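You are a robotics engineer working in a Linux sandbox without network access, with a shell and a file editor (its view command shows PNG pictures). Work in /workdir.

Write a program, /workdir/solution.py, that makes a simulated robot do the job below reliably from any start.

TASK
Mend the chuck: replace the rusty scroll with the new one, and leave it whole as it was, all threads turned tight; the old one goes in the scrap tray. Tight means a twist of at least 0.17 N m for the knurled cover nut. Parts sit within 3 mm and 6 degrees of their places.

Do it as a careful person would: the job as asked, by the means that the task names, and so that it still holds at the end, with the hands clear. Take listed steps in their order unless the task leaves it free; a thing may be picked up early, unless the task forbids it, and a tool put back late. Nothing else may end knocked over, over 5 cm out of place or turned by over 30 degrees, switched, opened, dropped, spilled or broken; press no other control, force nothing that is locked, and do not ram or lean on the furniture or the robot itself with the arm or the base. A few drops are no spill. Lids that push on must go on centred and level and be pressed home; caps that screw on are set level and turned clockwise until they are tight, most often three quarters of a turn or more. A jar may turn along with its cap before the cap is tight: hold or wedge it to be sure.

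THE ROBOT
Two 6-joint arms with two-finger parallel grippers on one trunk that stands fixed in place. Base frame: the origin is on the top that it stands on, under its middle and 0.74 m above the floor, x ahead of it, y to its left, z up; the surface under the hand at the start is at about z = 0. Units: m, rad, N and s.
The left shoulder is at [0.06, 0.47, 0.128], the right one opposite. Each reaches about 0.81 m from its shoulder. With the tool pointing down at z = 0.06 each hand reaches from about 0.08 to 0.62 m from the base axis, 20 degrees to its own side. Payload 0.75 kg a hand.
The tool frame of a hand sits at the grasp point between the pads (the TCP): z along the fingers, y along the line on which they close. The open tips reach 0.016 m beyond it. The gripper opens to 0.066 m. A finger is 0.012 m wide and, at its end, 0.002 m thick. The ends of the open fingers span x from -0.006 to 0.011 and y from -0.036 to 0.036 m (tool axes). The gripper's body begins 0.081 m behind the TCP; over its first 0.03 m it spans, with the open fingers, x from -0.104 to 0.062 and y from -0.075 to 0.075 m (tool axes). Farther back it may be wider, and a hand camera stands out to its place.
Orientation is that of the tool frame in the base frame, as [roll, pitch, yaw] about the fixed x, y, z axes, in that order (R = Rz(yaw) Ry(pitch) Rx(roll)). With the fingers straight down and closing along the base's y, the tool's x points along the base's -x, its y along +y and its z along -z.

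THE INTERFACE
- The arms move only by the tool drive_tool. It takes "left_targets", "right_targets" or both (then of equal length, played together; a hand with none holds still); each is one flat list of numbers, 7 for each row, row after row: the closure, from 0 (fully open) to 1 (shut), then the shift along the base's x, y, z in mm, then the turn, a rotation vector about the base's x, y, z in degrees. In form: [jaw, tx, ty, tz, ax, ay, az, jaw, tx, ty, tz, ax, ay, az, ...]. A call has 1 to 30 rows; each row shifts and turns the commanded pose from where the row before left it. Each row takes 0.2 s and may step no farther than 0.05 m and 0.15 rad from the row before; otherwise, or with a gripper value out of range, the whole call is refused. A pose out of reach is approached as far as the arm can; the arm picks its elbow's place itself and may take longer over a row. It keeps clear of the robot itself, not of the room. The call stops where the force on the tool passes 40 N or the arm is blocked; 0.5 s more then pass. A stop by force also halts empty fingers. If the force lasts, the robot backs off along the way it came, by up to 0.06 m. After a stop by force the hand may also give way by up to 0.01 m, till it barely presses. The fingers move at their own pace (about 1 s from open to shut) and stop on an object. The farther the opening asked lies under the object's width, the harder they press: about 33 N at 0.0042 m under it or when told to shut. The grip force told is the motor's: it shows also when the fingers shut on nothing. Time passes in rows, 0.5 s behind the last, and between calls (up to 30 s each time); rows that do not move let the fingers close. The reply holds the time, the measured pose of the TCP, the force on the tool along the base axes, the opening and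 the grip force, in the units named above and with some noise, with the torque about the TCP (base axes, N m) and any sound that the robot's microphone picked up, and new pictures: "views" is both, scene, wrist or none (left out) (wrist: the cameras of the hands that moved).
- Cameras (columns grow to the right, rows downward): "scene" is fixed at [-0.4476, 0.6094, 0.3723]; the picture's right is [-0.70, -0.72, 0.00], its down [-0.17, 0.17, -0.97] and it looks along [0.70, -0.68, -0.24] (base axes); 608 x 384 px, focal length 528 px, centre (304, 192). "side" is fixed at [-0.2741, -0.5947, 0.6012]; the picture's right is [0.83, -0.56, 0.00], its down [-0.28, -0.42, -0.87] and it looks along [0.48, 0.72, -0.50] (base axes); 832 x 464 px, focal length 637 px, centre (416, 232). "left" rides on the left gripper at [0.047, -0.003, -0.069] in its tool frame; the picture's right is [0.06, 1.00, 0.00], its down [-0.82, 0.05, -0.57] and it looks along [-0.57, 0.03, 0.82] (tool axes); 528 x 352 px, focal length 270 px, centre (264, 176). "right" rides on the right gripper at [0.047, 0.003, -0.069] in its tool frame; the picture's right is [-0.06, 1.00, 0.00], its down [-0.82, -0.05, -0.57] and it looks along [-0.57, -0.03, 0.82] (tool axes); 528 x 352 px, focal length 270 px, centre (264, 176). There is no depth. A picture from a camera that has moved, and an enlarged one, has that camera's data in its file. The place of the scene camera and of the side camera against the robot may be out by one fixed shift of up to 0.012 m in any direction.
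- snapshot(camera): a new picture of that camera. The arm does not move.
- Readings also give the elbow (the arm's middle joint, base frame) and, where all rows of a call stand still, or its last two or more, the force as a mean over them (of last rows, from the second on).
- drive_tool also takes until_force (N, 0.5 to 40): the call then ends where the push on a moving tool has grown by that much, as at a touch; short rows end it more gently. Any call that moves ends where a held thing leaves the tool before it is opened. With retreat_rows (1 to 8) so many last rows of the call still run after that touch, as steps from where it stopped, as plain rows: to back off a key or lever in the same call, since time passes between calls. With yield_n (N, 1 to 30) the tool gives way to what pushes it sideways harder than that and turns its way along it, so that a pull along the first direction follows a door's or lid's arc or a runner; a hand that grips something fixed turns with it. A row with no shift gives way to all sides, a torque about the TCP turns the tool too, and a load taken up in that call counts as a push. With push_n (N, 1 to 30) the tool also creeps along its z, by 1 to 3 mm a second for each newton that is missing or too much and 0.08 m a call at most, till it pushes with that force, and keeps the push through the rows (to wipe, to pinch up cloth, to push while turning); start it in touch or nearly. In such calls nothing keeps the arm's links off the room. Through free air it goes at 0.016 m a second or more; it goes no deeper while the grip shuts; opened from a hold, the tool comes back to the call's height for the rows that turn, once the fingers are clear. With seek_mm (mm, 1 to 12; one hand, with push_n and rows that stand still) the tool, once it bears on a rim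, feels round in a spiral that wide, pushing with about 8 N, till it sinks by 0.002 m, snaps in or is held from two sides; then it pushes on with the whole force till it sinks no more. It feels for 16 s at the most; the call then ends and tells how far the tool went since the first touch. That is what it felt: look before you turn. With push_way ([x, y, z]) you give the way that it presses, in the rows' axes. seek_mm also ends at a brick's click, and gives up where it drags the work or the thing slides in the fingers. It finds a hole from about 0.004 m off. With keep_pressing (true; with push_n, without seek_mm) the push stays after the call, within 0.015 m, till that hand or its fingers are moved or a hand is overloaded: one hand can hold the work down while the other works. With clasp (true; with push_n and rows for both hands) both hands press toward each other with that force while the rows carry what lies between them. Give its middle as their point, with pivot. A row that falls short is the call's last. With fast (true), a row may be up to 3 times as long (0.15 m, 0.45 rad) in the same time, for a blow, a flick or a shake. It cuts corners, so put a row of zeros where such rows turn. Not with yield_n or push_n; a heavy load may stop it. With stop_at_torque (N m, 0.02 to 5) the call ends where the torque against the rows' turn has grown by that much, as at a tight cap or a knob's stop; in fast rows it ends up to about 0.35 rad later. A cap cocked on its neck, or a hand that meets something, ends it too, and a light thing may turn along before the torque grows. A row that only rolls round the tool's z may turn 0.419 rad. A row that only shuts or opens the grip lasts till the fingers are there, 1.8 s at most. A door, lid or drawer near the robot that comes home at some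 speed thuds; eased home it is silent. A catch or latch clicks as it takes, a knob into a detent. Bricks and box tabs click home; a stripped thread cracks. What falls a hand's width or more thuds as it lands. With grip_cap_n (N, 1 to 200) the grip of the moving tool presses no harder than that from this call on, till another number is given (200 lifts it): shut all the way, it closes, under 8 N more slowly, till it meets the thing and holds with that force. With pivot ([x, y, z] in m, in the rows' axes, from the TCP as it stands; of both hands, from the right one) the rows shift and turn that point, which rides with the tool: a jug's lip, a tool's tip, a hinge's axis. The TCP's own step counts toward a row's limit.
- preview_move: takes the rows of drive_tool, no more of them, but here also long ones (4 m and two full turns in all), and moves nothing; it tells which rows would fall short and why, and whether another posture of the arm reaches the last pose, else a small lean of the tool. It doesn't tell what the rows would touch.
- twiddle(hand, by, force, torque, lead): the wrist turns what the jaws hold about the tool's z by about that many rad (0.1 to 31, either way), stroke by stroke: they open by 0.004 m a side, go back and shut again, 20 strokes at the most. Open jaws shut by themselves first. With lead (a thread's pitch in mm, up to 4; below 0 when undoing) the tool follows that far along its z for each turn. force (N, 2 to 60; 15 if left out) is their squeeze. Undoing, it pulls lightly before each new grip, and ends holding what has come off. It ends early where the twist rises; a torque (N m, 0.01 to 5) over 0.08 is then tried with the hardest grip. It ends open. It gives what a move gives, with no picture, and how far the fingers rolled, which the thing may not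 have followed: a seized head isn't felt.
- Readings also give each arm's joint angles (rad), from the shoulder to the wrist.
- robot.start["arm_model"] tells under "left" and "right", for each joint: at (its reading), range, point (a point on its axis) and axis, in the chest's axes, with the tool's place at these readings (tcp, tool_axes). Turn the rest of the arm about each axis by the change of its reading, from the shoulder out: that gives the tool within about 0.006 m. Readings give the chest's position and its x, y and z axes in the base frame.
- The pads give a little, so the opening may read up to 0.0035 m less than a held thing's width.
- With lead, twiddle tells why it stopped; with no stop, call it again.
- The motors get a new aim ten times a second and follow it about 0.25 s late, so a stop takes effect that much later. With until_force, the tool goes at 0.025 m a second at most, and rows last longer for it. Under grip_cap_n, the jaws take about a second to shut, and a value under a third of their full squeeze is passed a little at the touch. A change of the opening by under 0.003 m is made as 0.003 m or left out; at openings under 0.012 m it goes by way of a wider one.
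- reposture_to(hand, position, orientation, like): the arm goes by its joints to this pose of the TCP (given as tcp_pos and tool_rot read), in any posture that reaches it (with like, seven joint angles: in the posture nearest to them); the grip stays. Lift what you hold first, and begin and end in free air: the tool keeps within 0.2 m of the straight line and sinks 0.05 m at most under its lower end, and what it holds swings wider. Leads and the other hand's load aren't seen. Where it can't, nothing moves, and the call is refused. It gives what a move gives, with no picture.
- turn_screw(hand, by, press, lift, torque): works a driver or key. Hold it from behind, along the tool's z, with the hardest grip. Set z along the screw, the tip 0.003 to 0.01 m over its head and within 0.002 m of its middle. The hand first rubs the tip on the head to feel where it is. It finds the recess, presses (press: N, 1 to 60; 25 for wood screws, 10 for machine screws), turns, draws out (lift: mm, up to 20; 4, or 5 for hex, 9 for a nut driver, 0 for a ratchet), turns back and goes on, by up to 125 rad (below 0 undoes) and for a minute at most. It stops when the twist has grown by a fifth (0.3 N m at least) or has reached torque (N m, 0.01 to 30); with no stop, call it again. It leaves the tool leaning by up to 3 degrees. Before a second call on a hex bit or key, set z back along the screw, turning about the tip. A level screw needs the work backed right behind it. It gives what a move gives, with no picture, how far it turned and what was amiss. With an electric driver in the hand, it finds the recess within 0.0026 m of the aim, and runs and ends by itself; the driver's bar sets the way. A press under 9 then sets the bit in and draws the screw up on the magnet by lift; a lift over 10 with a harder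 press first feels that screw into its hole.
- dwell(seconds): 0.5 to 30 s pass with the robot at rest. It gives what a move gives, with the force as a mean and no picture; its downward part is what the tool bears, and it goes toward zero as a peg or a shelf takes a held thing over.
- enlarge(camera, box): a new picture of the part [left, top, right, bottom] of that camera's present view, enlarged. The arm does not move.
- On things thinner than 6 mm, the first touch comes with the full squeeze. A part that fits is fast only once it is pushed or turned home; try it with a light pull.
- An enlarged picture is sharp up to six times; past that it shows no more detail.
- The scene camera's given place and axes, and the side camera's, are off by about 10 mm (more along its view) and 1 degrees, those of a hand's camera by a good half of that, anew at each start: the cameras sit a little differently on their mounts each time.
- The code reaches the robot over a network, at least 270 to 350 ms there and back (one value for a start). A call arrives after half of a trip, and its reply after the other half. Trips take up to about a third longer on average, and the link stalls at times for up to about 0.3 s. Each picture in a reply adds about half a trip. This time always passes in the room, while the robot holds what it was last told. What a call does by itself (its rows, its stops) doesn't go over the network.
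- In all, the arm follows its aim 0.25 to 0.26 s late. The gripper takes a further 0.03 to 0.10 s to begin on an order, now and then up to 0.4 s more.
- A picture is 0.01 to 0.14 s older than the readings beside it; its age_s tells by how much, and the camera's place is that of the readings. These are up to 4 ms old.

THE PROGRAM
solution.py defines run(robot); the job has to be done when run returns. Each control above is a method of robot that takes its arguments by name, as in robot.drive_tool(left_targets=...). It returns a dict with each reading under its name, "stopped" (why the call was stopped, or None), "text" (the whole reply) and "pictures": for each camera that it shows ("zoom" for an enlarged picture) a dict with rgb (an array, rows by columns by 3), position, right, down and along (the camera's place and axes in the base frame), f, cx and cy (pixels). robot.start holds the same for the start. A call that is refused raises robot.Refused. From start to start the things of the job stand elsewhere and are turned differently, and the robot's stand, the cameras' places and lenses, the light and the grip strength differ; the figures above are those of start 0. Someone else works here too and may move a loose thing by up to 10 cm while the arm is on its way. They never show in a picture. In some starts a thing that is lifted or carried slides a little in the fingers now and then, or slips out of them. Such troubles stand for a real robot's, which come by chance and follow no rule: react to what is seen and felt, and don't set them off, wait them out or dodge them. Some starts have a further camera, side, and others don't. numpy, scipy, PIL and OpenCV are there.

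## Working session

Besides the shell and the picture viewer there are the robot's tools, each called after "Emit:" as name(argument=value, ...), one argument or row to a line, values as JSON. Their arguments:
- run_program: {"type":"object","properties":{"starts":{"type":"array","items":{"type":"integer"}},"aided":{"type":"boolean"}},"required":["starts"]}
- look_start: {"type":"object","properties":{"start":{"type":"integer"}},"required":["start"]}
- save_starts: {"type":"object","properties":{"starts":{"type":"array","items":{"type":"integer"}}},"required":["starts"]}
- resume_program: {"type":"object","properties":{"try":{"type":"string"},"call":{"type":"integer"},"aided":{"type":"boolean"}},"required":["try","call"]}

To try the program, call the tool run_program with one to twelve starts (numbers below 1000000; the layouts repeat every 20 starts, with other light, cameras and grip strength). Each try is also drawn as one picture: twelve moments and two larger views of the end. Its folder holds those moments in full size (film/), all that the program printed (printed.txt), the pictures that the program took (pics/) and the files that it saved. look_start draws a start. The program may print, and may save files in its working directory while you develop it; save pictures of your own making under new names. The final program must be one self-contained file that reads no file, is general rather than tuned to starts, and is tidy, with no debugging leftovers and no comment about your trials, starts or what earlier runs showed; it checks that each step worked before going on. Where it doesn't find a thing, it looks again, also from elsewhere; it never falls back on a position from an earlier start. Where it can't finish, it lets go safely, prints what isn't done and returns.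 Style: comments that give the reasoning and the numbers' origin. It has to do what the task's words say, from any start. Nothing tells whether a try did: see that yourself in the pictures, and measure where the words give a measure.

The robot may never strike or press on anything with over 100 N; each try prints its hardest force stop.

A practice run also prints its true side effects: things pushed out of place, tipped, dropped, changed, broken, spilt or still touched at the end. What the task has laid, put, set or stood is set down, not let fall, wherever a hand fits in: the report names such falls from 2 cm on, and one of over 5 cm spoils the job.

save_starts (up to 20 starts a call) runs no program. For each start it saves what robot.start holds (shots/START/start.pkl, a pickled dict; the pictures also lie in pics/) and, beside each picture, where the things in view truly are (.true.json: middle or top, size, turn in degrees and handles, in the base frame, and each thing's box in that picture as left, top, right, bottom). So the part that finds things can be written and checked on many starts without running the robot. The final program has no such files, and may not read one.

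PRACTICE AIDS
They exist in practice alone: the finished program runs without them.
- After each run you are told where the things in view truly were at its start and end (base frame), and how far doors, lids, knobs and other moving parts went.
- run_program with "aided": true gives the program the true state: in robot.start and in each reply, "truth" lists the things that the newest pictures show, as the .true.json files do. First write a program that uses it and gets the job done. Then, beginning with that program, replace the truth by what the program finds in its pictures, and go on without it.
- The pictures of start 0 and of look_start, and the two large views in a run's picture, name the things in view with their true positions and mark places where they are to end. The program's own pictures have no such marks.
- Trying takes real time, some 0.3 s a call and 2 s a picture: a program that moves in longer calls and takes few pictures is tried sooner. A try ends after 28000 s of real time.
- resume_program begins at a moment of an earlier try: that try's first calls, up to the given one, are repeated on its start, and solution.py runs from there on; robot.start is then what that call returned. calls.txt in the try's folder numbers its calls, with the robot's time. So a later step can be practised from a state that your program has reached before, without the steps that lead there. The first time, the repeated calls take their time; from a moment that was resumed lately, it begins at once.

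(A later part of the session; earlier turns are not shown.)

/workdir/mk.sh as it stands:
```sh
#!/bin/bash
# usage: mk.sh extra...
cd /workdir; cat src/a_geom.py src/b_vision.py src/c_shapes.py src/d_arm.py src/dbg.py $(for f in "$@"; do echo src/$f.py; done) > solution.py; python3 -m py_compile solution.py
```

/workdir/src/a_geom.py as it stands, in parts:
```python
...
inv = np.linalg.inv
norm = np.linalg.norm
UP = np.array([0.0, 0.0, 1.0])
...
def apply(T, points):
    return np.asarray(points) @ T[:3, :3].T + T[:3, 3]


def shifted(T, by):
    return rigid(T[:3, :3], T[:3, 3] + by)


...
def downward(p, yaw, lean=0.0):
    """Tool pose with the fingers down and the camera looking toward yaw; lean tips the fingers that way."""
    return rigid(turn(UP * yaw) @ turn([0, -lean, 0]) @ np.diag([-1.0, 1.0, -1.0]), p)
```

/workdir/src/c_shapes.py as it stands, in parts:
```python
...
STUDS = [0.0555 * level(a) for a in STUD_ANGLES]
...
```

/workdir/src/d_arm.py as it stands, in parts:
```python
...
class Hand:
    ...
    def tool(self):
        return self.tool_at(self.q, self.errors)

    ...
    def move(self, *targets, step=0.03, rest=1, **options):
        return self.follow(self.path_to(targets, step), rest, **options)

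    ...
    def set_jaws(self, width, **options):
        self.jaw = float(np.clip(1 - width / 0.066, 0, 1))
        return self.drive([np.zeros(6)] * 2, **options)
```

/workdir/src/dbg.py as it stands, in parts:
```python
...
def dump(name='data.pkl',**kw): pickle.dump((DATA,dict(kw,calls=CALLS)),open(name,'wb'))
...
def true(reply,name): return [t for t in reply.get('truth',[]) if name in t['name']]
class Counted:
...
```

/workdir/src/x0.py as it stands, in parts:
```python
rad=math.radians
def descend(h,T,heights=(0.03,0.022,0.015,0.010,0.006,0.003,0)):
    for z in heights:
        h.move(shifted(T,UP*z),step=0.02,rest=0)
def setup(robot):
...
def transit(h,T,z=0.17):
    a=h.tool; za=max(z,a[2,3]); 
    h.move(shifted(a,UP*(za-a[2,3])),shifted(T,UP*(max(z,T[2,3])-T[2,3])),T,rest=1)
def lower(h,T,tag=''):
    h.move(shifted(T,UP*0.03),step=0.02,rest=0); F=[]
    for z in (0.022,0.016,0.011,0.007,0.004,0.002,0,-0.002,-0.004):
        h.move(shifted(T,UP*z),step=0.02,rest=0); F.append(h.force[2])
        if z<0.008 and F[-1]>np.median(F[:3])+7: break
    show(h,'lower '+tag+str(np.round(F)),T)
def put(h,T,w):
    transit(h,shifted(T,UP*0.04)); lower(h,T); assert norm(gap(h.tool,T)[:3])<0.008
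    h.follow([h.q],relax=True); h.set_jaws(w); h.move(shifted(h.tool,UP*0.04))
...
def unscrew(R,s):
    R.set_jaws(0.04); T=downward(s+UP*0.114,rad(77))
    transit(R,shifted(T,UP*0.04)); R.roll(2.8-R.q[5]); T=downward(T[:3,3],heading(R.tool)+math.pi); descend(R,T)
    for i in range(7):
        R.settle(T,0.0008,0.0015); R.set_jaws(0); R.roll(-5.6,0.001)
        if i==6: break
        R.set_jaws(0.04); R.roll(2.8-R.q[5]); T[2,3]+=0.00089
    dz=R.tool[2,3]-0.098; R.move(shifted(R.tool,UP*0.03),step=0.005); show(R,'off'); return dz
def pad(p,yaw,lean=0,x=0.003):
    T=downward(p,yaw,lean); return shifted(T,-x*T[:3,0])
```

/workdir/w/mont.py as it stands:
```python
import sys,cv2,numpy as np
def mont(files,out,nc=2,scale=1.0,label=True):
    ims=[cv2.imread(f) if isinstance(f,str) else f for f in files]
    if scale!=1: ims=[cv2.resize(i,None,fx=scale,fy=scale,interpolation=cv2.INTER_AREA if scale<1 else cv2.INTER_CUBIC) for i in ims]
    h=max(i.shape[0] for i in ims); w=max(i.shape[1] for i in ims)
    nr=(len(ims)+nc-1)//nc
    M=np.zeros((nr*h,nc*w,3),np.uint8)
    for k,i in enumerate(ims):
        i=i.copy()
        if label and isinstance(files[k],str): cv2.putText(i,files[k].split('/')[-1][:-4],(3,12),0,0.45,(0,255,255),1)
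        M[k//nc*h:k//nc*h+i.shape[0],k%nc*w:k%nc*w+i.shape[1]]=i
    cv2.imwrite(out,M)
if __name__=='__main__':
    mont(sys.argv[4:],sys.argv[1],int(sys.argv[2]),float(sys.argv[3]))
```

View /workdir/w/a.png

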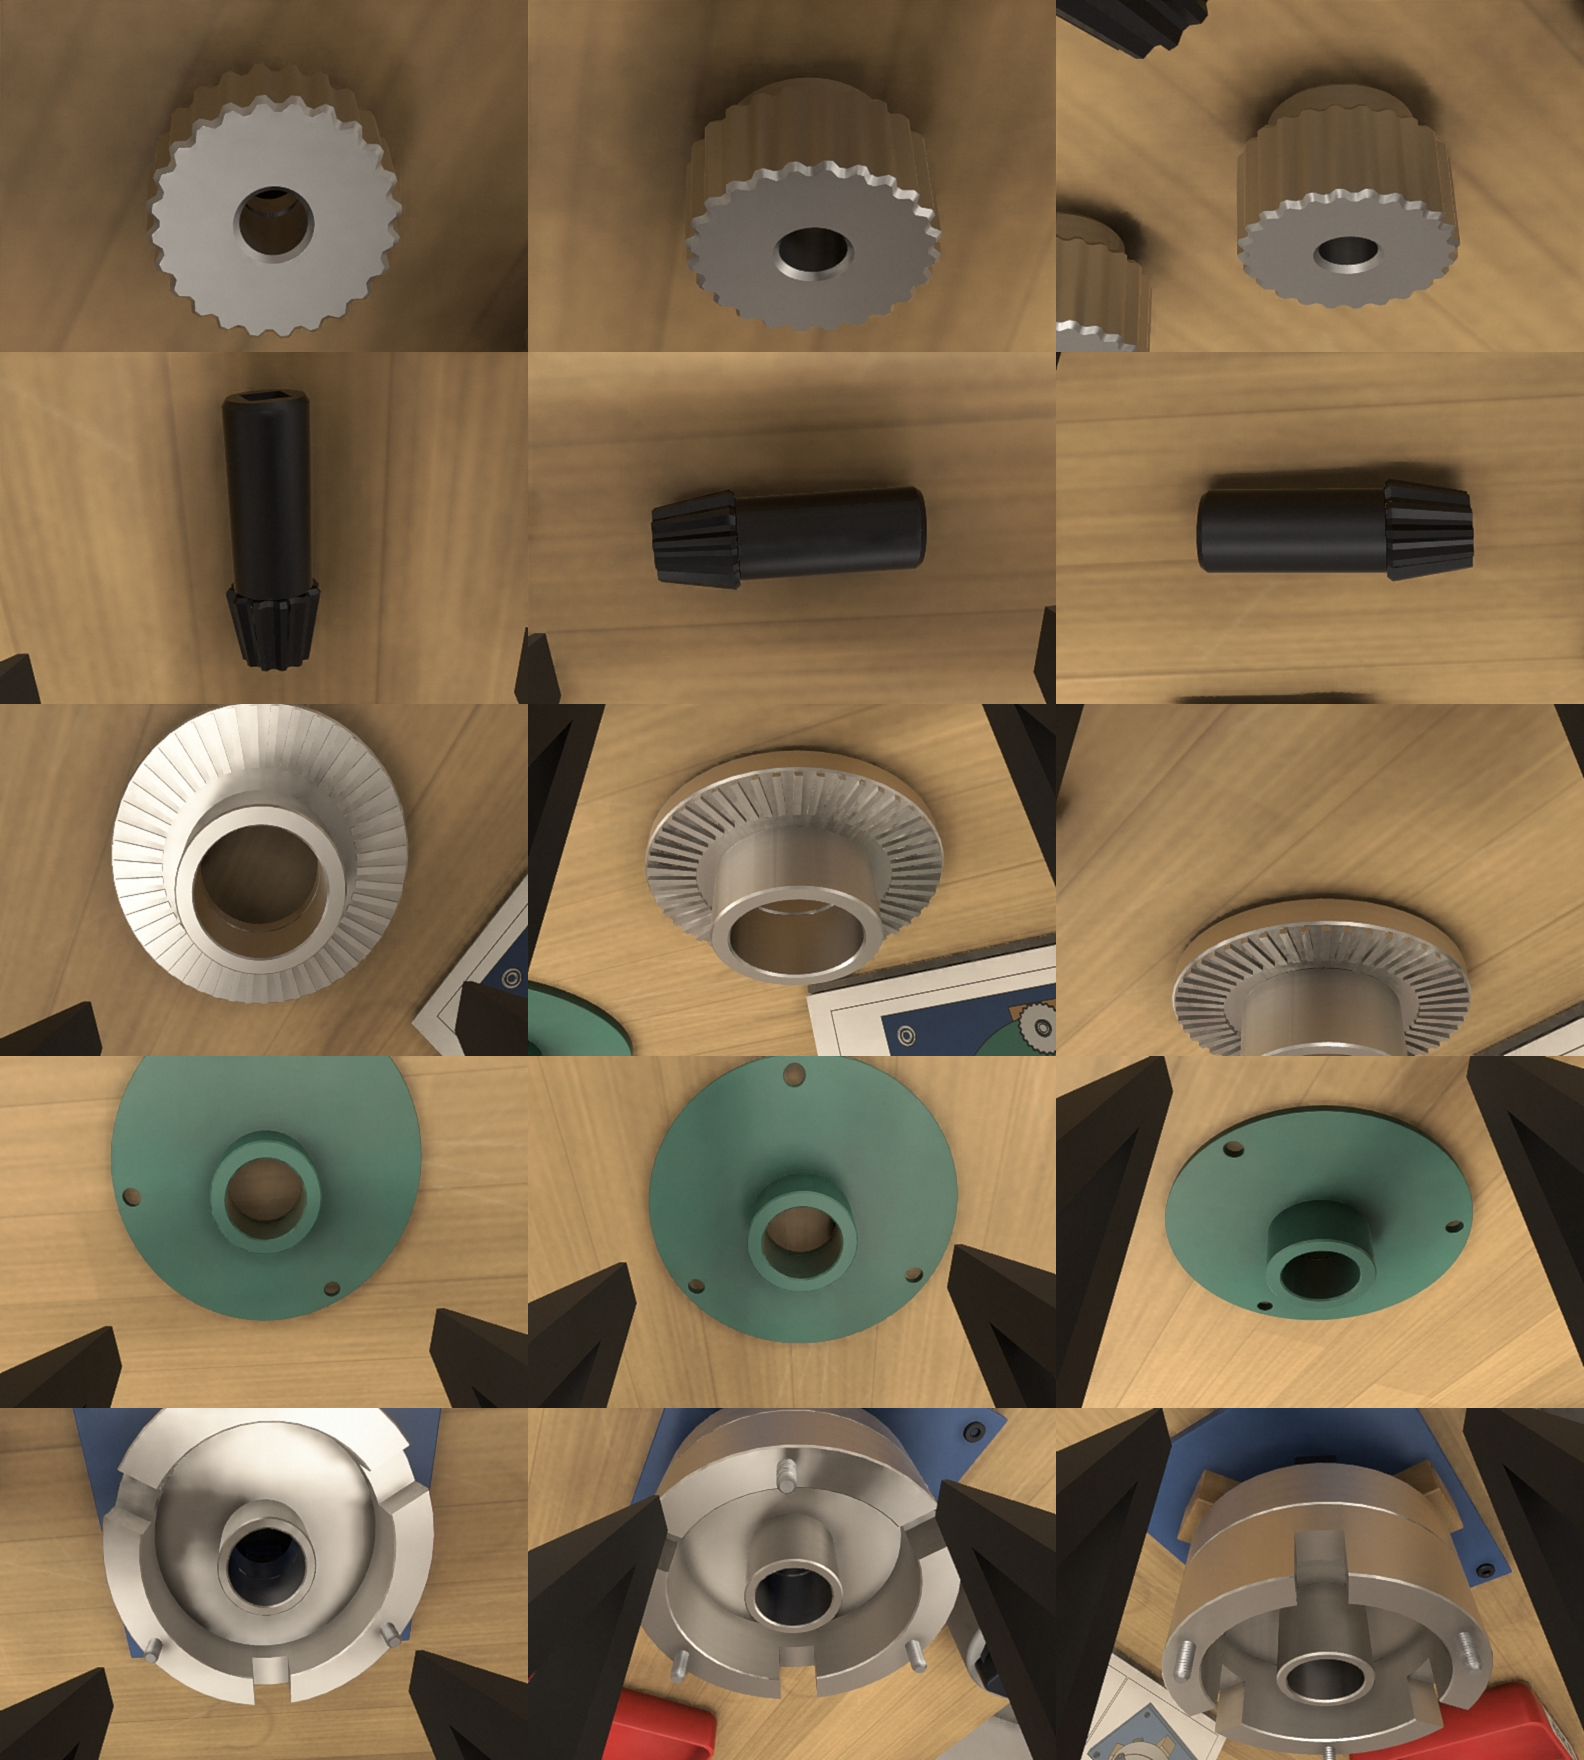

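```bash
cd /workdir; cat > src/x9.py <<'EOF'
def run(robot):
    robot=Counted(robot); R,L,C=setup(robot); c=C[:3,3]; out=[]
    def where(name):
        for _ in range(1):
            t=[t for t in true(robot.snapshot(camera='right'),name) if 'centre' in t]
            if t: 
                t=min(t,key=lambda t:norm(np.array(t['centre'])-R.tool[:3,3])); return np.array(t['centre']),t['tilt']
        return None,None
    def cycle(name,p,dz,w,x):
        for i in range(6):
            R.set_jaws(w); transit(R,downward(p*[1,1,0]+UP*0.12,rad(60)),0.12); p,tilt=where(name)
            if p is None or tilt>5 or p[2]>0.02: out.append(f'{name} lost {p} {tilt}'); return
            T=pad(p*[1,1,0]+UP*dz,rad(60),x=x); R.move(shifted(T,UP*.04)); descend(R,T,(.02,.01,.004,0)); R.set_jaws(0); ev=[]; rel0=apply(inv(R.tool),p); t0=R.reply['t']
            for j,d in enumerate(([0,0,.01],[0,0,.03],[0,0,.06],[0,0,.1],[-.02,-.02,.1],[.02,.02,.1],[0,0,.1],[0,0,.03])):
                R.move(shifted(T,np.array(d))); q,tl=where(name)
                if R.width<0.01 or q is None: ev.append(f'OUT@{j},{R.reply["t"]-t0:.0f}s'); break
                rel=apply(inv(R.tool),q)
                if norm(rel-rel0)>0.002 or tl>3: ev.append(f'slide@{j} {((rel-rel0)*1000).round()} {tl}'); rel0=rel
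            else:
                lower(R,shifted(T,UP*max(0,(rel0-apply(inv(T),p))[2])))
            out.append(f'{name[:3]}{i} {ev}'); R.set_jaws(w); R.move(shifted(R.tool,UP*0.04))
    s=np.array(true(robot.start,'new scroll')[0]['centre']); cycle('new scroll',s,0.033,0.066,0.003)
    dz=unscrew(R,c+STUDS[2])
    if R.width>0.01:
        p=c+[-0.1,-0.17,0]
        s2=np.array([t['centre'] for t in true(robot.snapshot(camera='scene'),'new scroll')]+[s])[0]
        if norm((p-s2)[:2])<0.1: p=np.array([0.27,-0.55,0])
        try: put(R,downward(p+UP*dz,rad(60)),0.04); cycle('nut',p,0.022,0.04,0.001)
        except AssertionError: out.append('nut lost on first carry')
    else: out.append('nut lost at stud')
    open('out.txt','w').write('; '.join(out)); dump(); print('.'*2100)
EOF
sed -i "s/; print('.'\*2100)//" src/x9.py; cat >> src/dbg.py <<'EOF'
import builtins
_log=open('log.txt','w') if __name__!='__main__' else None
def print(*a,**k):
    if _log: builtins.print(*a,file=_log,flush=True,**k)
    else: builtins.print(*a,**k)
say=builtins.print
EOF
sed -i "s/open('out.txt','w').write('; '.join(out))/say('; '.join(out))/" src/x9.py; ./mk.sh x0 x9
```

```text
(no output)
```

Emit:
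run_program(
  starts=[0,1,2,3,4,6,7,8],
  aided=true,
)

```text
start 0: the program ran to its end; ended at 616 s after 510 calls; force stops 0; side effects: none; picture: runs/021_start0/film.png
truly, at the start (base frame, m): new scroll middle [0.262, -0.243, 0.016], turned 164.0 degrees; green back cover middle [0.17, 0.0, 0.1], turned -90.0 degrees; bevel pinion middle [0.226, 0.0, 0.077], turned 89.0 degrees; bevel pinion middle [0.142, 0.049, 0.077], turned -150.0 degrees; bevel pinion middle [0.142, -0.049, 0.077], turned 151.0 degrees; knurled cover nut middle [0.198, -0.048, 0.1], turned -90.0 degrees; knurled cover nut middle [0.198, 0.048, 0.1], turned -90.0 degrees; knurled cover nut middle [0.114, 0.0, 0.1], turned -90.0 degrees; scrap top [0.2, 0.28, 0.004], turned -90.0 degrees; leaflet middle [0.44, -0.061, 0.133], turned -91.0 degrees; scrap tray middle [0.2, 0.28, 0.016], turned -90.0 degrees
truly, at the end (base frame, m): new scroll middle [0.269, -0.246, 0.016], turned 164.0 degrees; green back cover middle [0.17, 0.0, 0.1], turned -90.0 degrees; bevel pinion middle [0.226, 0.0, 0.077], turned 89.0 degrees; bevel pinion middle [0.142, 0.049, 0.077], turned -150.0 degrees; bevel pinion middle [0.142, -0.049, 0.077], turned 151.0 degrees; knurled cover nut middle [0.08, -0.172, 0.008], turned -177.0 degrees; knurled cover nut middle [0.198, 0.048, 0.1], turned -90.0 degrees; knurled cover nut middle [0.114, 0.0, 0.1], turned -90.0 degrees; scrap top [0.2, 0.28, 0.004], turned -90.0 degrees; scrap tray middle [0.2, 0.28, 0.016], turned -90.0 degrees; leaflet middle [0.44, -0.061, 0.133], turned -91.0 degrees; box of nitrile gloves middle [0.53, 0.48, 0.033], turned -85.0 degrees
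new0 ['OUT@1,4s']; new1 []; new2 []; new3 []; new4 []; new5 []; nut0 []; nut1 []; nut2 []; nut3 []; nut4 []; nut5 ['slide@1 [ 0. -2.  1.] 0']

start 1: the program ran to its end; ended at 647 s after 528 calls; force stops 0; side effects: none; picture: runs/021_start1/film.png
truly, at the start (base frame, m): new scroll middle [0.202, -0.231, 0.016], turned -36.0 degrees; green back cover middle [0.17, 0.0, 0.1], turned -90.0 degrees; bevel pinion middle [0.226, 0.0, 0.077], turned 89.0 degrees; bevel pinion middle [0.142, 0.049, 0.077], turned -150.0 degrees; bevel pinion middle [0.142, -0.049, 0.077], turned 151.0 degrees; knurled cover nut middle [0.198, -0.048, 0.1], turned -90.0 degrees; knurled cover nut middle [0.198, 0.048, 0.1], turned -90.0 degrees; knurled cover nut middle [0.114, 0.0, 0.1], turned -90.0 degrees; scrap top [0.2, 0.28, 0.004], turned -90.0 degrees; leaflet middle [0.476, 0.022, 0.133], turned -77.0 degrees; scrap tray middle [0.2, 0.28, 0.016], turned -90.0 degrees
truly, at the end (base frame, m): new scroll middle [0.203, -0.233, 0.016], turned -37.0 degrees; green back cover middle [0.17, 0.0, 0.1], turned -90.0 degrees; bevel pinion middle [0.226, 0.0, 0.077], turned 89.0 degrees; bevel pinion middle [0.142, 0.049, 0.077], turned -150.0 degrees; bevel pinion middle [0.142, -0.049, 0.077], turned 151.0 degrees; knurled cover nut middle [0.075, -0.169, 0.008], turned -178.0 degrees; knurled cover nut middle [0.198, 0.048, 0.1], turned -90.0 degrees; knurled cover nut middle [0.114, 0.0, 0.1], turned -90.0 degrees; scrap top [0.2, 0.28, 0.004], turned -90.0 degrees; scrap tray middle [0.2, 0.28, 0.016], turned -90.0 degrees; box of nitrile gloves middle [0.53, 0.48, 0.033], turned -85.0 degrees; leaflet middle [0.476, 0.022, 0.133], turned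 -77.0 degrees
new0 []; new1 ['slide@1 [ 0. -0.  5.] 0']; new2 []; new3 []; new4 []; new5 []; nut0 []; nut1 ['slide@3 [ 1. -2. -0.] 0']; nut2 []; nut3 []; nut4 ['slide@0 [-0. -1.  3.] 1']; nut5 []

start 2: the program ran to its end; ended at 645 s after 535 calls; force stops 0; side effects: none; picture: runs/021_start2/film.png
truly, at the start (base frame, m): new scroll middle [0.183, -0.228, 0.016], turned 120.0 degrees; green back cover middle [0.17, 0.0, 0.1], turned -90.0 degrees; bevel pinion middle [0.226, 0.0, 0.077], turned 89.0 degrees; bevel pinion middle [0.142, 0.049, 0.077], turned -150.0 degrees; bevel pinion middle [0.142, -0.049, 0.077], turned 151.0 degrees; knurled cover nut middle [0.198, -0.048, 0.1], turned -90.0 degrees; knurled cover nut middle [0.198, 0.048, 0.1], turned -90.0 degrees; knurled cover nut middle [0.114, 0.0, 0.1], turned -90.0 degrees; scrap top [0.2, 0.28, 0.004], turned -90.0 degrees; leaflet middle [0.413, -0.043, 0.133], turned -98.0 degrees; scrap tray middle [0.2, 0.28, 0.016], turned -90.0 degrees
truly, at the end (base frame, m): new scroll middle [0.183, -0.223, 0.016], turned 119.0 degrees; green back cover middle [0.17, 0.0, 0.1], turned -90.0 degrees; bevel pinion middle [0.226, 0.0, 0.077], turned 89.0 degrees; bevel pinion middle [0.142, 0.049, 0.077], turned -150.0 degrees; bevel pinion middle [0.142, -0.049, 0.077], turned 151.0 degrees; knurled cover nut middle [0.068, -0.154, 0.008], turned -177.0 degrees; knurled cover nut middle [0.198, 0.048, 0.1], turned -90.0 degrees; knurled cover nut middle [0.114, 0.0, 0.1], turned -90.0 degrees; scrap top [0.2, 0.28, 0.004], turned -90.0 degrees; scrap tray middle [0.2, 0.28, 0.016], turned -90.0 degrees; leaflet middle [0.413, -0.043, 0.133], turned -98.0 degrees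; box of nitrile gloves middle [0.53, 0.48, 0.033], turned -85.0 degrees
new0 []; new1 []; new2 []; new3 []; new4 []; new5 []; nut0 []; nut1 ['slide@4 [ 1. -2.  0.] 1']; nut2 []; nut3 []; nut4 []; nut5 ['slide@1 [-1.  2. -1.] 0', 'slide@4 [ 2. -2.  1.] 1']

start 3: the program ran to its end; ended at 654 s after 488 calls; force stops 0; side effects: none; picture: runs/021_start3/film.png
truly, at the start (base frame, m): new scroll middle [0.22, -0.183, 0.016], turned -11.0 degrees; green back cover middle [0.17, 0.0, 0.1], turned -90.0 degrees; bevel pinion middle [0.226, 0.0, 0.077], turned 89.0 degrees; bevel pinion middle [0.142, 0.049, 0.077], turned -150.0 degrees; bevel pinion middle [0.142, -0.049, 0.077], turned 151.0 degrees; knurled cover nut middle [0.198, -0.048, 0.1], turned -90.0 degrees; knurled cover nut middle [0.198, 0.048, 0.1], turned -90.0 degrees; knurled cover nut middle [0.114, 0.0, 0.1], turned -90.0 degrees; scrap top [0.2, 0.28, 0.004], turned -90.0 degrees; leaflet middle [0.428, 0.113, 0.133], turned -96.0 degrees; scrap tray middle [0.2, 0.28, 0.016], turned -90.0 degrees
truly, at the end (base frame, m): new scroll middle [0.243, -0.25, 0.016], turned -15.0 degrees; green back cover middle [0.17, 0.0, 0.1], turned -90.0 degrees; bevel pinion middle [0.226, 0.0, 0.077], turned 89.0 degrees; bevel pinion middle [0.142, 0.049, 0.077], turned -150.0 degrees; bevel pinion middle [0.142, -0.049, 0.077], turned 151.0 degrees; knurled cover nut middle [0.064, -0.17, 0.008], turned -177.0 degrees; knurled cover nut middle [0.198, 0.048, 0.1], turned -90.0 degrees; knurled cover nut middle [0.114, 0.0, 0.1], turned -90.0 degrees; scrap top [0.2, 0.28, 0.004], turned -90.0 degrees; scrap tray middle [0.2, 0.28, 0.016], turned -90.0 degrees;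 leaflet middle [0.428, 0.113, 0.133], turned -96.0 degrees; box of nitrile gloves middle [0.53, 0.48, 0.033], turned -85.0 degrees
new0 ['OUT@0,1s']; new1 []; new2 ['OUT@1,4s']; new3 []; new4 []; new5 []; nut0 []; nut1 []; nut2 []; nut3 []; nut4 []; nut5 []

start 4: the program ran to its end; ended at 683 s after 526 calls; force stops 0; side effects: none; picture: runs/021_start4/film.png
truly, at the start (base frame, m): new scroll middle [0.233, -0.188, 0.016], turned 141.0 degrees; green back cover middle [0.17, -0.05, 0.1], turned -90.0 degrees; bevel pinion middle [0.226, -0.05, 0.077], turned 89.0 degrees; bevel pinion middle [0.142, -0.001, 0.077], turned -150.0 degrees; bevel pinion middle [0.142, -0.099, 0.077], turned 151.0 degrees; knurled cover nut middle [0.198, -0.098, 0.1], turned -90.0 degrees; knurled cover nut middle [0.198, -0.002, 0.1], turned -90.0 degrees; knurled cover nut middle [0.114, -0.05, 0.1], turned -90.0 degrees; scrap top [0.2, 0.23, 0.004], turned -90.0 degrees; leaflet middle [0.459, -0.068, 0.133], turned -80.0 degrees; scrap tray middle [0.2, 0.23, 0.016], turned -90.0 degrees; lid middle [0.55, -0.61, 0.153], turned -90.0 degrees; box of nitrile gloves middle [0.53, 0.43, 0.033], turned -85.0 degrees
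truly, at the end (base frame, m): new scroll middle [0.241, -0.192, 0.016], turned 142.0 degrees; green back cover middle [0.17, -0.05, 0.1], turned -90.0 degrees; bevel pinion middle [0.226, -0.05, 0.077], turned 89.0 degrees; bevel pinion middle [0.142, -0.001, 0.077], turned -150.0 degrees; bevel pinion middle [0.142, -0.099, 0.077], turned 151.0 degrees; knurled cover nut middle [0.09, -0.228, 0.008], turned -178.0 degrees; knurled cover nut middle [0.198, -0.002, 0.1], turned -90.0 degrees; knurled cover nut middle [0.114, -0.05, 0.1], turned -90.0 degrees; scrap top [0.2, 0.23, 0.004], turned -90.0 degrees; scrap tray middle [0.2, 0.23, 0.016], turned -90.0 degrees; leaflet middle [0.459, -0.068, 0.133], turned -80.0 degrees; box of nitrile gloves middle [0.53, 0.43, 0.033], turned -85.0 degrees
new0 []; new1 []; new2 ['slide@7 [ 1. -0.  3.] 0']; new3 []; new4 []; new5 []; nut0 ['slide@0 [-1. -5.  0.] 1', 'slide@3 [ 1.  2. -0.] 0']; nut1 ['slide@0 [ 0. -4. -0.] 0', 'slide@4 [1. 2. 1.] 1']; nut2 ['slide@0 [ 0. -6.  9.] 0', 'slide@5 [0. 2. 0.] 0', 'slide@7 [ 1. -2.  1.] 0']; nut3 ['slide@0 [ 0. -4. -0.] 1']; nut4 ['slide@0 [ 0. -3.  0.] 0']; nut5 ['slide@0 [ 1. -4. -1.] 0', 'slide@3 [1. 2. 1.] 0']

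start 6: the program ran to its end; ended at 663 s after 526 calls; force stops 0; side effects: none; picture: runs/021_start6/film.png
truly, at the start (base frame, m): new scroll middle [0.197, -0.258, 0.016], turned -77.0 degrees; green back cover middle [0.17, -0.05, 0.1], turned -90.0 degrees; bevel pinion middle [0.226, -0.05, 0.077], turned 89.0 degrees; bevel pinion middle [0.142, -0.001, 0.077], turned -150.0 degrees; bevel pinion middle [0.142, -0.099, 0.077], turned 151.0 degrees; knurled cover nut middle [0.198, -0.098, 0.1], turned -90.0 degrees; knurled cover nut middle [0.198, -0.002, 0.1], turned -90.0 degrees; knurled cover nut middle [0.114, -0.05, 0.1], turned -90.0 degrees; scrap top [0.2, 0.23, 0.004], turned -90.0 degrees; leaflet middle [0.457, -0.157, 0.133], turned -109.0 degrees; scrap tray middle [0.2, 0.23, 0.016], turned -90.0 degrees; lid middle [0.55, -0.61, 0.153], turned -90.0 degrees
truly, at the end (base frame, m): new scroll middle [0.207, -0.256, 0.016], turned -77.0 degrees; green back cover middle [0.17, -0.05, 0.1], turned -90.0 degrees; bevel pinion middle [0.226, -0.05, 0.077], turned 89.0 degrees; bevel pinion middle [0.142, -0.001, 0.077], turned -150.0 degrees; bevel pinion middle [0.142, -0.099, 0.077], turned 151.0 degrees; knurled cover nut middle [0.083, -0.223, 0.008], turned -177.0 degrees; knurled cover nut middle [0.198, -0.002, 0.1], turned -90.0 degrees; knurled cover nut middle [0.114, -0.05, 0.1], turned -90.0 degrees; scrap top [0.2, 0.23, 0.004], turned -90.0 degrees; scrap tray middle [0.2, 0.23, 0.016], turned -90.0 degrees; leaflet middle [0.457, -0.157, 0.133], turned -109.0 degrees; box of nitrile gloves middle [0.53, 0.43, 0.033], turned -85.0 degrees
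new0 []; new1 []; new2 []; new3 []; new4 []; new5 []; nut0 []; nut1 []; nut2 ['slide@4 [ 0. -2.  4.] 0']; nut3 ['slide@5 [-1.  0.  2.] 0']; nut4 ['slide@0 [-1. -2. -1.] 0']; nut5 []

start 7: the program ran to its end; ended at 682 s after 539 calls; force stops 0; side effects: none; picture: runs/021_start7/film.png
truly, at the start (base frame, m): new scroll middle [0.143, -0.202, 0.016], turned 15.0 degrees; green back cover middle [0.17, 0.0, 0.1], turned -90.0 degrees; bevel pinion middle [0.226, 0.0, 0.077], turned 89.0 degrees; bevel pinion middle [0.142, 0.049, 0.077], turned -150.0 degrees; bevel pinion middle [0.142, -0.049, 0.077], turned 151.0 degrees; knurled cover nut middle [0.198, -0.048, 0.1], turned -90.0 degrees; knurled cover nut middle [0.198, 0.048, 0.1], turned -90.0 degrees; knurled cover nut middle [0.114, 0.0, 0.1], turned -90.0 degrees; scrap top [0.2, 0.28, 0.004], turned -90.0 degrees; leaflet middle [0.42, -0.051, 0.133], turned -93.0 degrees; scrap tray middle [0.2, 0.28, 0.016], turned -90.0 degrees
truly, at the end (base frame, m): new scroll middle [0.134, -0.191, 0.016], turned 15.0 degrees; green back cover middle [0.17, 0.0, 0.1], turned -90.0 degrees; bevel pinion middle [0.226, 0.0, 0.077], turned 89.0 degrees; bevel pinion middle [0.142, 0.049, 0.077], turned -150.0 degrees; bevel pinion middle [0.142, -0.049, 0.077], turned 151.0 degrees; knurled cover nut middle [0.281, -0.555, 0.008], turned -176.0 degrees; knurled cover nut middle [0.198, 0.048, 0.1], turned -90.0 degrees; knurled cover nut middle [0.114, 0.0, 0.1], turned -90.0 degrees; scrap top [0.2, 0.28, 0.004], turned -90.0 degrees; penetrating oil can middle [0.55, -0.56, 0.081], turned -90.0 degrees; scrap tray middle [0.2, 0.28, 0.016], turned -90.0 degrees; lid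 middle [0.55, -0.56, 0.153], turned -90.0 degrees; box of nitrile gloves middle [0.53, 0.48, 0.033], turned -85.0 degrees
new0 []; new1 []; new2 []; new3 []; new4 []; new5 []; nut0 []; nut1 ['slide@0 [-1. -3. -0.] 1']; nut2 ['slide@7 [-0. -2. -1.] 0']; nut3 []; nut4 []; nut5 []

start 8: the program ran to its end; ended at 633 s after 529 calls; force stops 0; side effects: none; picture: runs/021_start8/film.png
truly, at the start (base frame, m): new scroll middle [0.258, -0.315, 0.016], turned -37.0 degrees; green back cover middle [0.17, -0.05, 0.1], turned -90.0 degrees; bevel pinion middle [0.226, -0.05, 0.077], turned 89.0 degrees; bevel pinion middle [0.142, -0.001, 0.077], turned -150.0 degrees; bevel pinion middle [0.142, -0.099, 0.077], turned 151.0 degrees; knurled cover nut middle [0.198, -0.098, 0.1], turned -90.0 degrees; knurled cover nut middle [0.198, -0.002, 0.1], turned -90.0 degrees; knurled cover nut middle [0.115, -0.05, 0.1], turned -90.0 degrees; scrap top [0.2, 0.23, 0.004], turned -90.0 degrees; leaflet middle [0.46, 0.001, 0.133], turned -82.0 degrees; scrap tray middle [0.2, 0.23, 0.016], turned -90.0 degrees; lid middle [0.55, -0.61, 0.153], turned -90.0 degrees
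truly, at the end (base frame, m): new scroll middle [0.266, -0.314, 0.016], turned -37.0 degrees; green back cover middle [0.17, -0.05, 0.1], turned -90.0 degrees; bevel pinion middle [0.226, -0.05, 0.077], turned 89.0 degrees; bevel pinion middle [0.142, -0.001, 0.077], turned -150.0 degrees; bevel pinion middle [0.142, -0.099, 0.077], turned 151.0 degrees; knurled cover nut middle [0.085, -0.228, 0.008], turned -176.0 degrees; knurled cover nut middle [0.198, -0.002, 0.1], turned -90.0 degrees; knurled cover nut middle [0.115, -0.05, 0.1], turned -90.0 degrees; scrap top [0.2, 0.23, 0.004], turned -90.0 degrees; scrap tray middle [0.2, 0.23, 0.016], turned -90.0 degrees; box of nitrile gloves middle [0.53, 0.43, 0.033], turned -85.0 degrees; leaflet middle [0.46, 0.001, 0.133], turned -82.0 degrees
new0 ['slide@3 [-2.  1.  0.] 1']; new1 []; new2 ['slide@4 [-0. -1.  1.] 1', 'slide@5 [-1.  2. -1.] 1', 'slide@6 [ 1. -1.  1.] 1']; new3 []; new4 []; new5 ['slide@4 [-1. -1.  2.] 1']; nut0 ['slide@0 [ 0. -3. -0.] 0', 'slide@6 [0. 2. 1.] 0', 'slide@7 [-0. -2. -1.] 0']; nut1 ['slide@0 [ 0. -3.  0.] 0', 'slide@5 [-0.  2.  0.] 0']; nut2 ['slide@0 [ 0. -4. -1.] 1', 'slide@4 [-0.  2.  1.] 0']; nut3 ['slide@0 [-1. -3. -0.] 0']; nut4 ['slide@0 [-0. -4.  0.] 0']; nut5 ['slide@0 [-0. -3.  0.] 1']
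```

```bash
cd /workdir; for s in 4 8 7; do head -9 runs/021_start$s/log.txt | cut -c1-200; done; cd runs/021_start4; python3 ../../w/mont.py ../../w/a.png 3 0.8 cal*.png
```

```text
0 0.88 [13.94 -7.11  2.36 -1.31 -1.59 -0.04]
1 0.95 [ 0.42  1.62 -0.79  0.14 -0.21 -0.08]
2 0.91 [-0.21 -2.08 -0.84 -0.11 -0.14 -0.04]
3 0.96 [ 0.35 -0.85 -1.12 -0.24 -0.05  0.08]
4 0.88 [-0.45 -0.08  0.21  0.09  0.17  0.16]
fing 0.066 0.97 [-0.1  -0.29  0.58 -0.13 -0.02 -0.14]
fing 0.04 1.00 [-0.12 -0.07  0.24 -0.2  -0.12 -0.23]
fing 0.02 0.99 [-0.04 -0.04 -0.   -0.2  -0.16 -0.35]
[-0.8228  0.5129 -0.1445  1.846  -1.0777 -0.957 ] [ 1.78 -0.98 -0.97 -0.15 -0.05  0.17] [-7.1784 -1.5019  1.2964]
0 0.92 [ -1.79 -19.52  -1.49  -1.72   2.51  -2.83]
1 0.97 [-0.45  2.79 -0.76  0.32  0.22  0.05]
2 0.91 [-0.94 -1.67 -0.27  0.09  0.09 -0.01]
3 0.96 [-0.18 -0.27 -0.81 -0.28  0.16  0.09]
4 0.90 [-0.48 -0.43  0.18  0.1   0.13  0.1 ]
fing 0.066 0.97 [-0.25 -0.19  1.02 -0.1   0.08  0.04]
fing 0.04 1.00 [-0.13 -0.06  0.3  -0.18 -0.01 -0.18]
fing 0.02 0.98 [-0.54 -0.09  1.17 -0.25 -0.07 -0.39]
[ 0.547   0.8386 -0.9954 -2.3518 -1.9498 -2.2347] [ 1.63  0.37 -2.97 -0.01  0.16 -0.04] [-12.8074   0.9952  -1.0768]
0 0.84 [ 2.01  7.13 -8.93  0.86 -1.36  2.87]
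1 0.95 [-1.6   4.15  0.92  0.61  0.44 -0.55]
2 0.93 [ 0.44  0.47  0.47  0.06 -0.01 -0.  ]
3 0.96 [-0.44  1.12  0.13 -0.12 -0.1  -0.17]
4 0.87 [ 0.48 -0.34  0.1  -0.06  0.03 -0.03]
fing 0.066 1.00 [-0.3   0.01 -0.98 -0.11  0.01 -0.22]
fing 0.04 0.99 [-0.07 -0.06  0.06 -0.19 -0.06 -0.19]
fing 0.02 1.00 [-0.05 -0.04  0.02 -0.21 -0.09 -0.27]
[-0.2435 -0.372   0.3733  0.4424  0.9066  2.0386] [ 1.1   1.78 -5.45  0.06  0.55  0.35] [4.4175 0.8538 2.9434]
```

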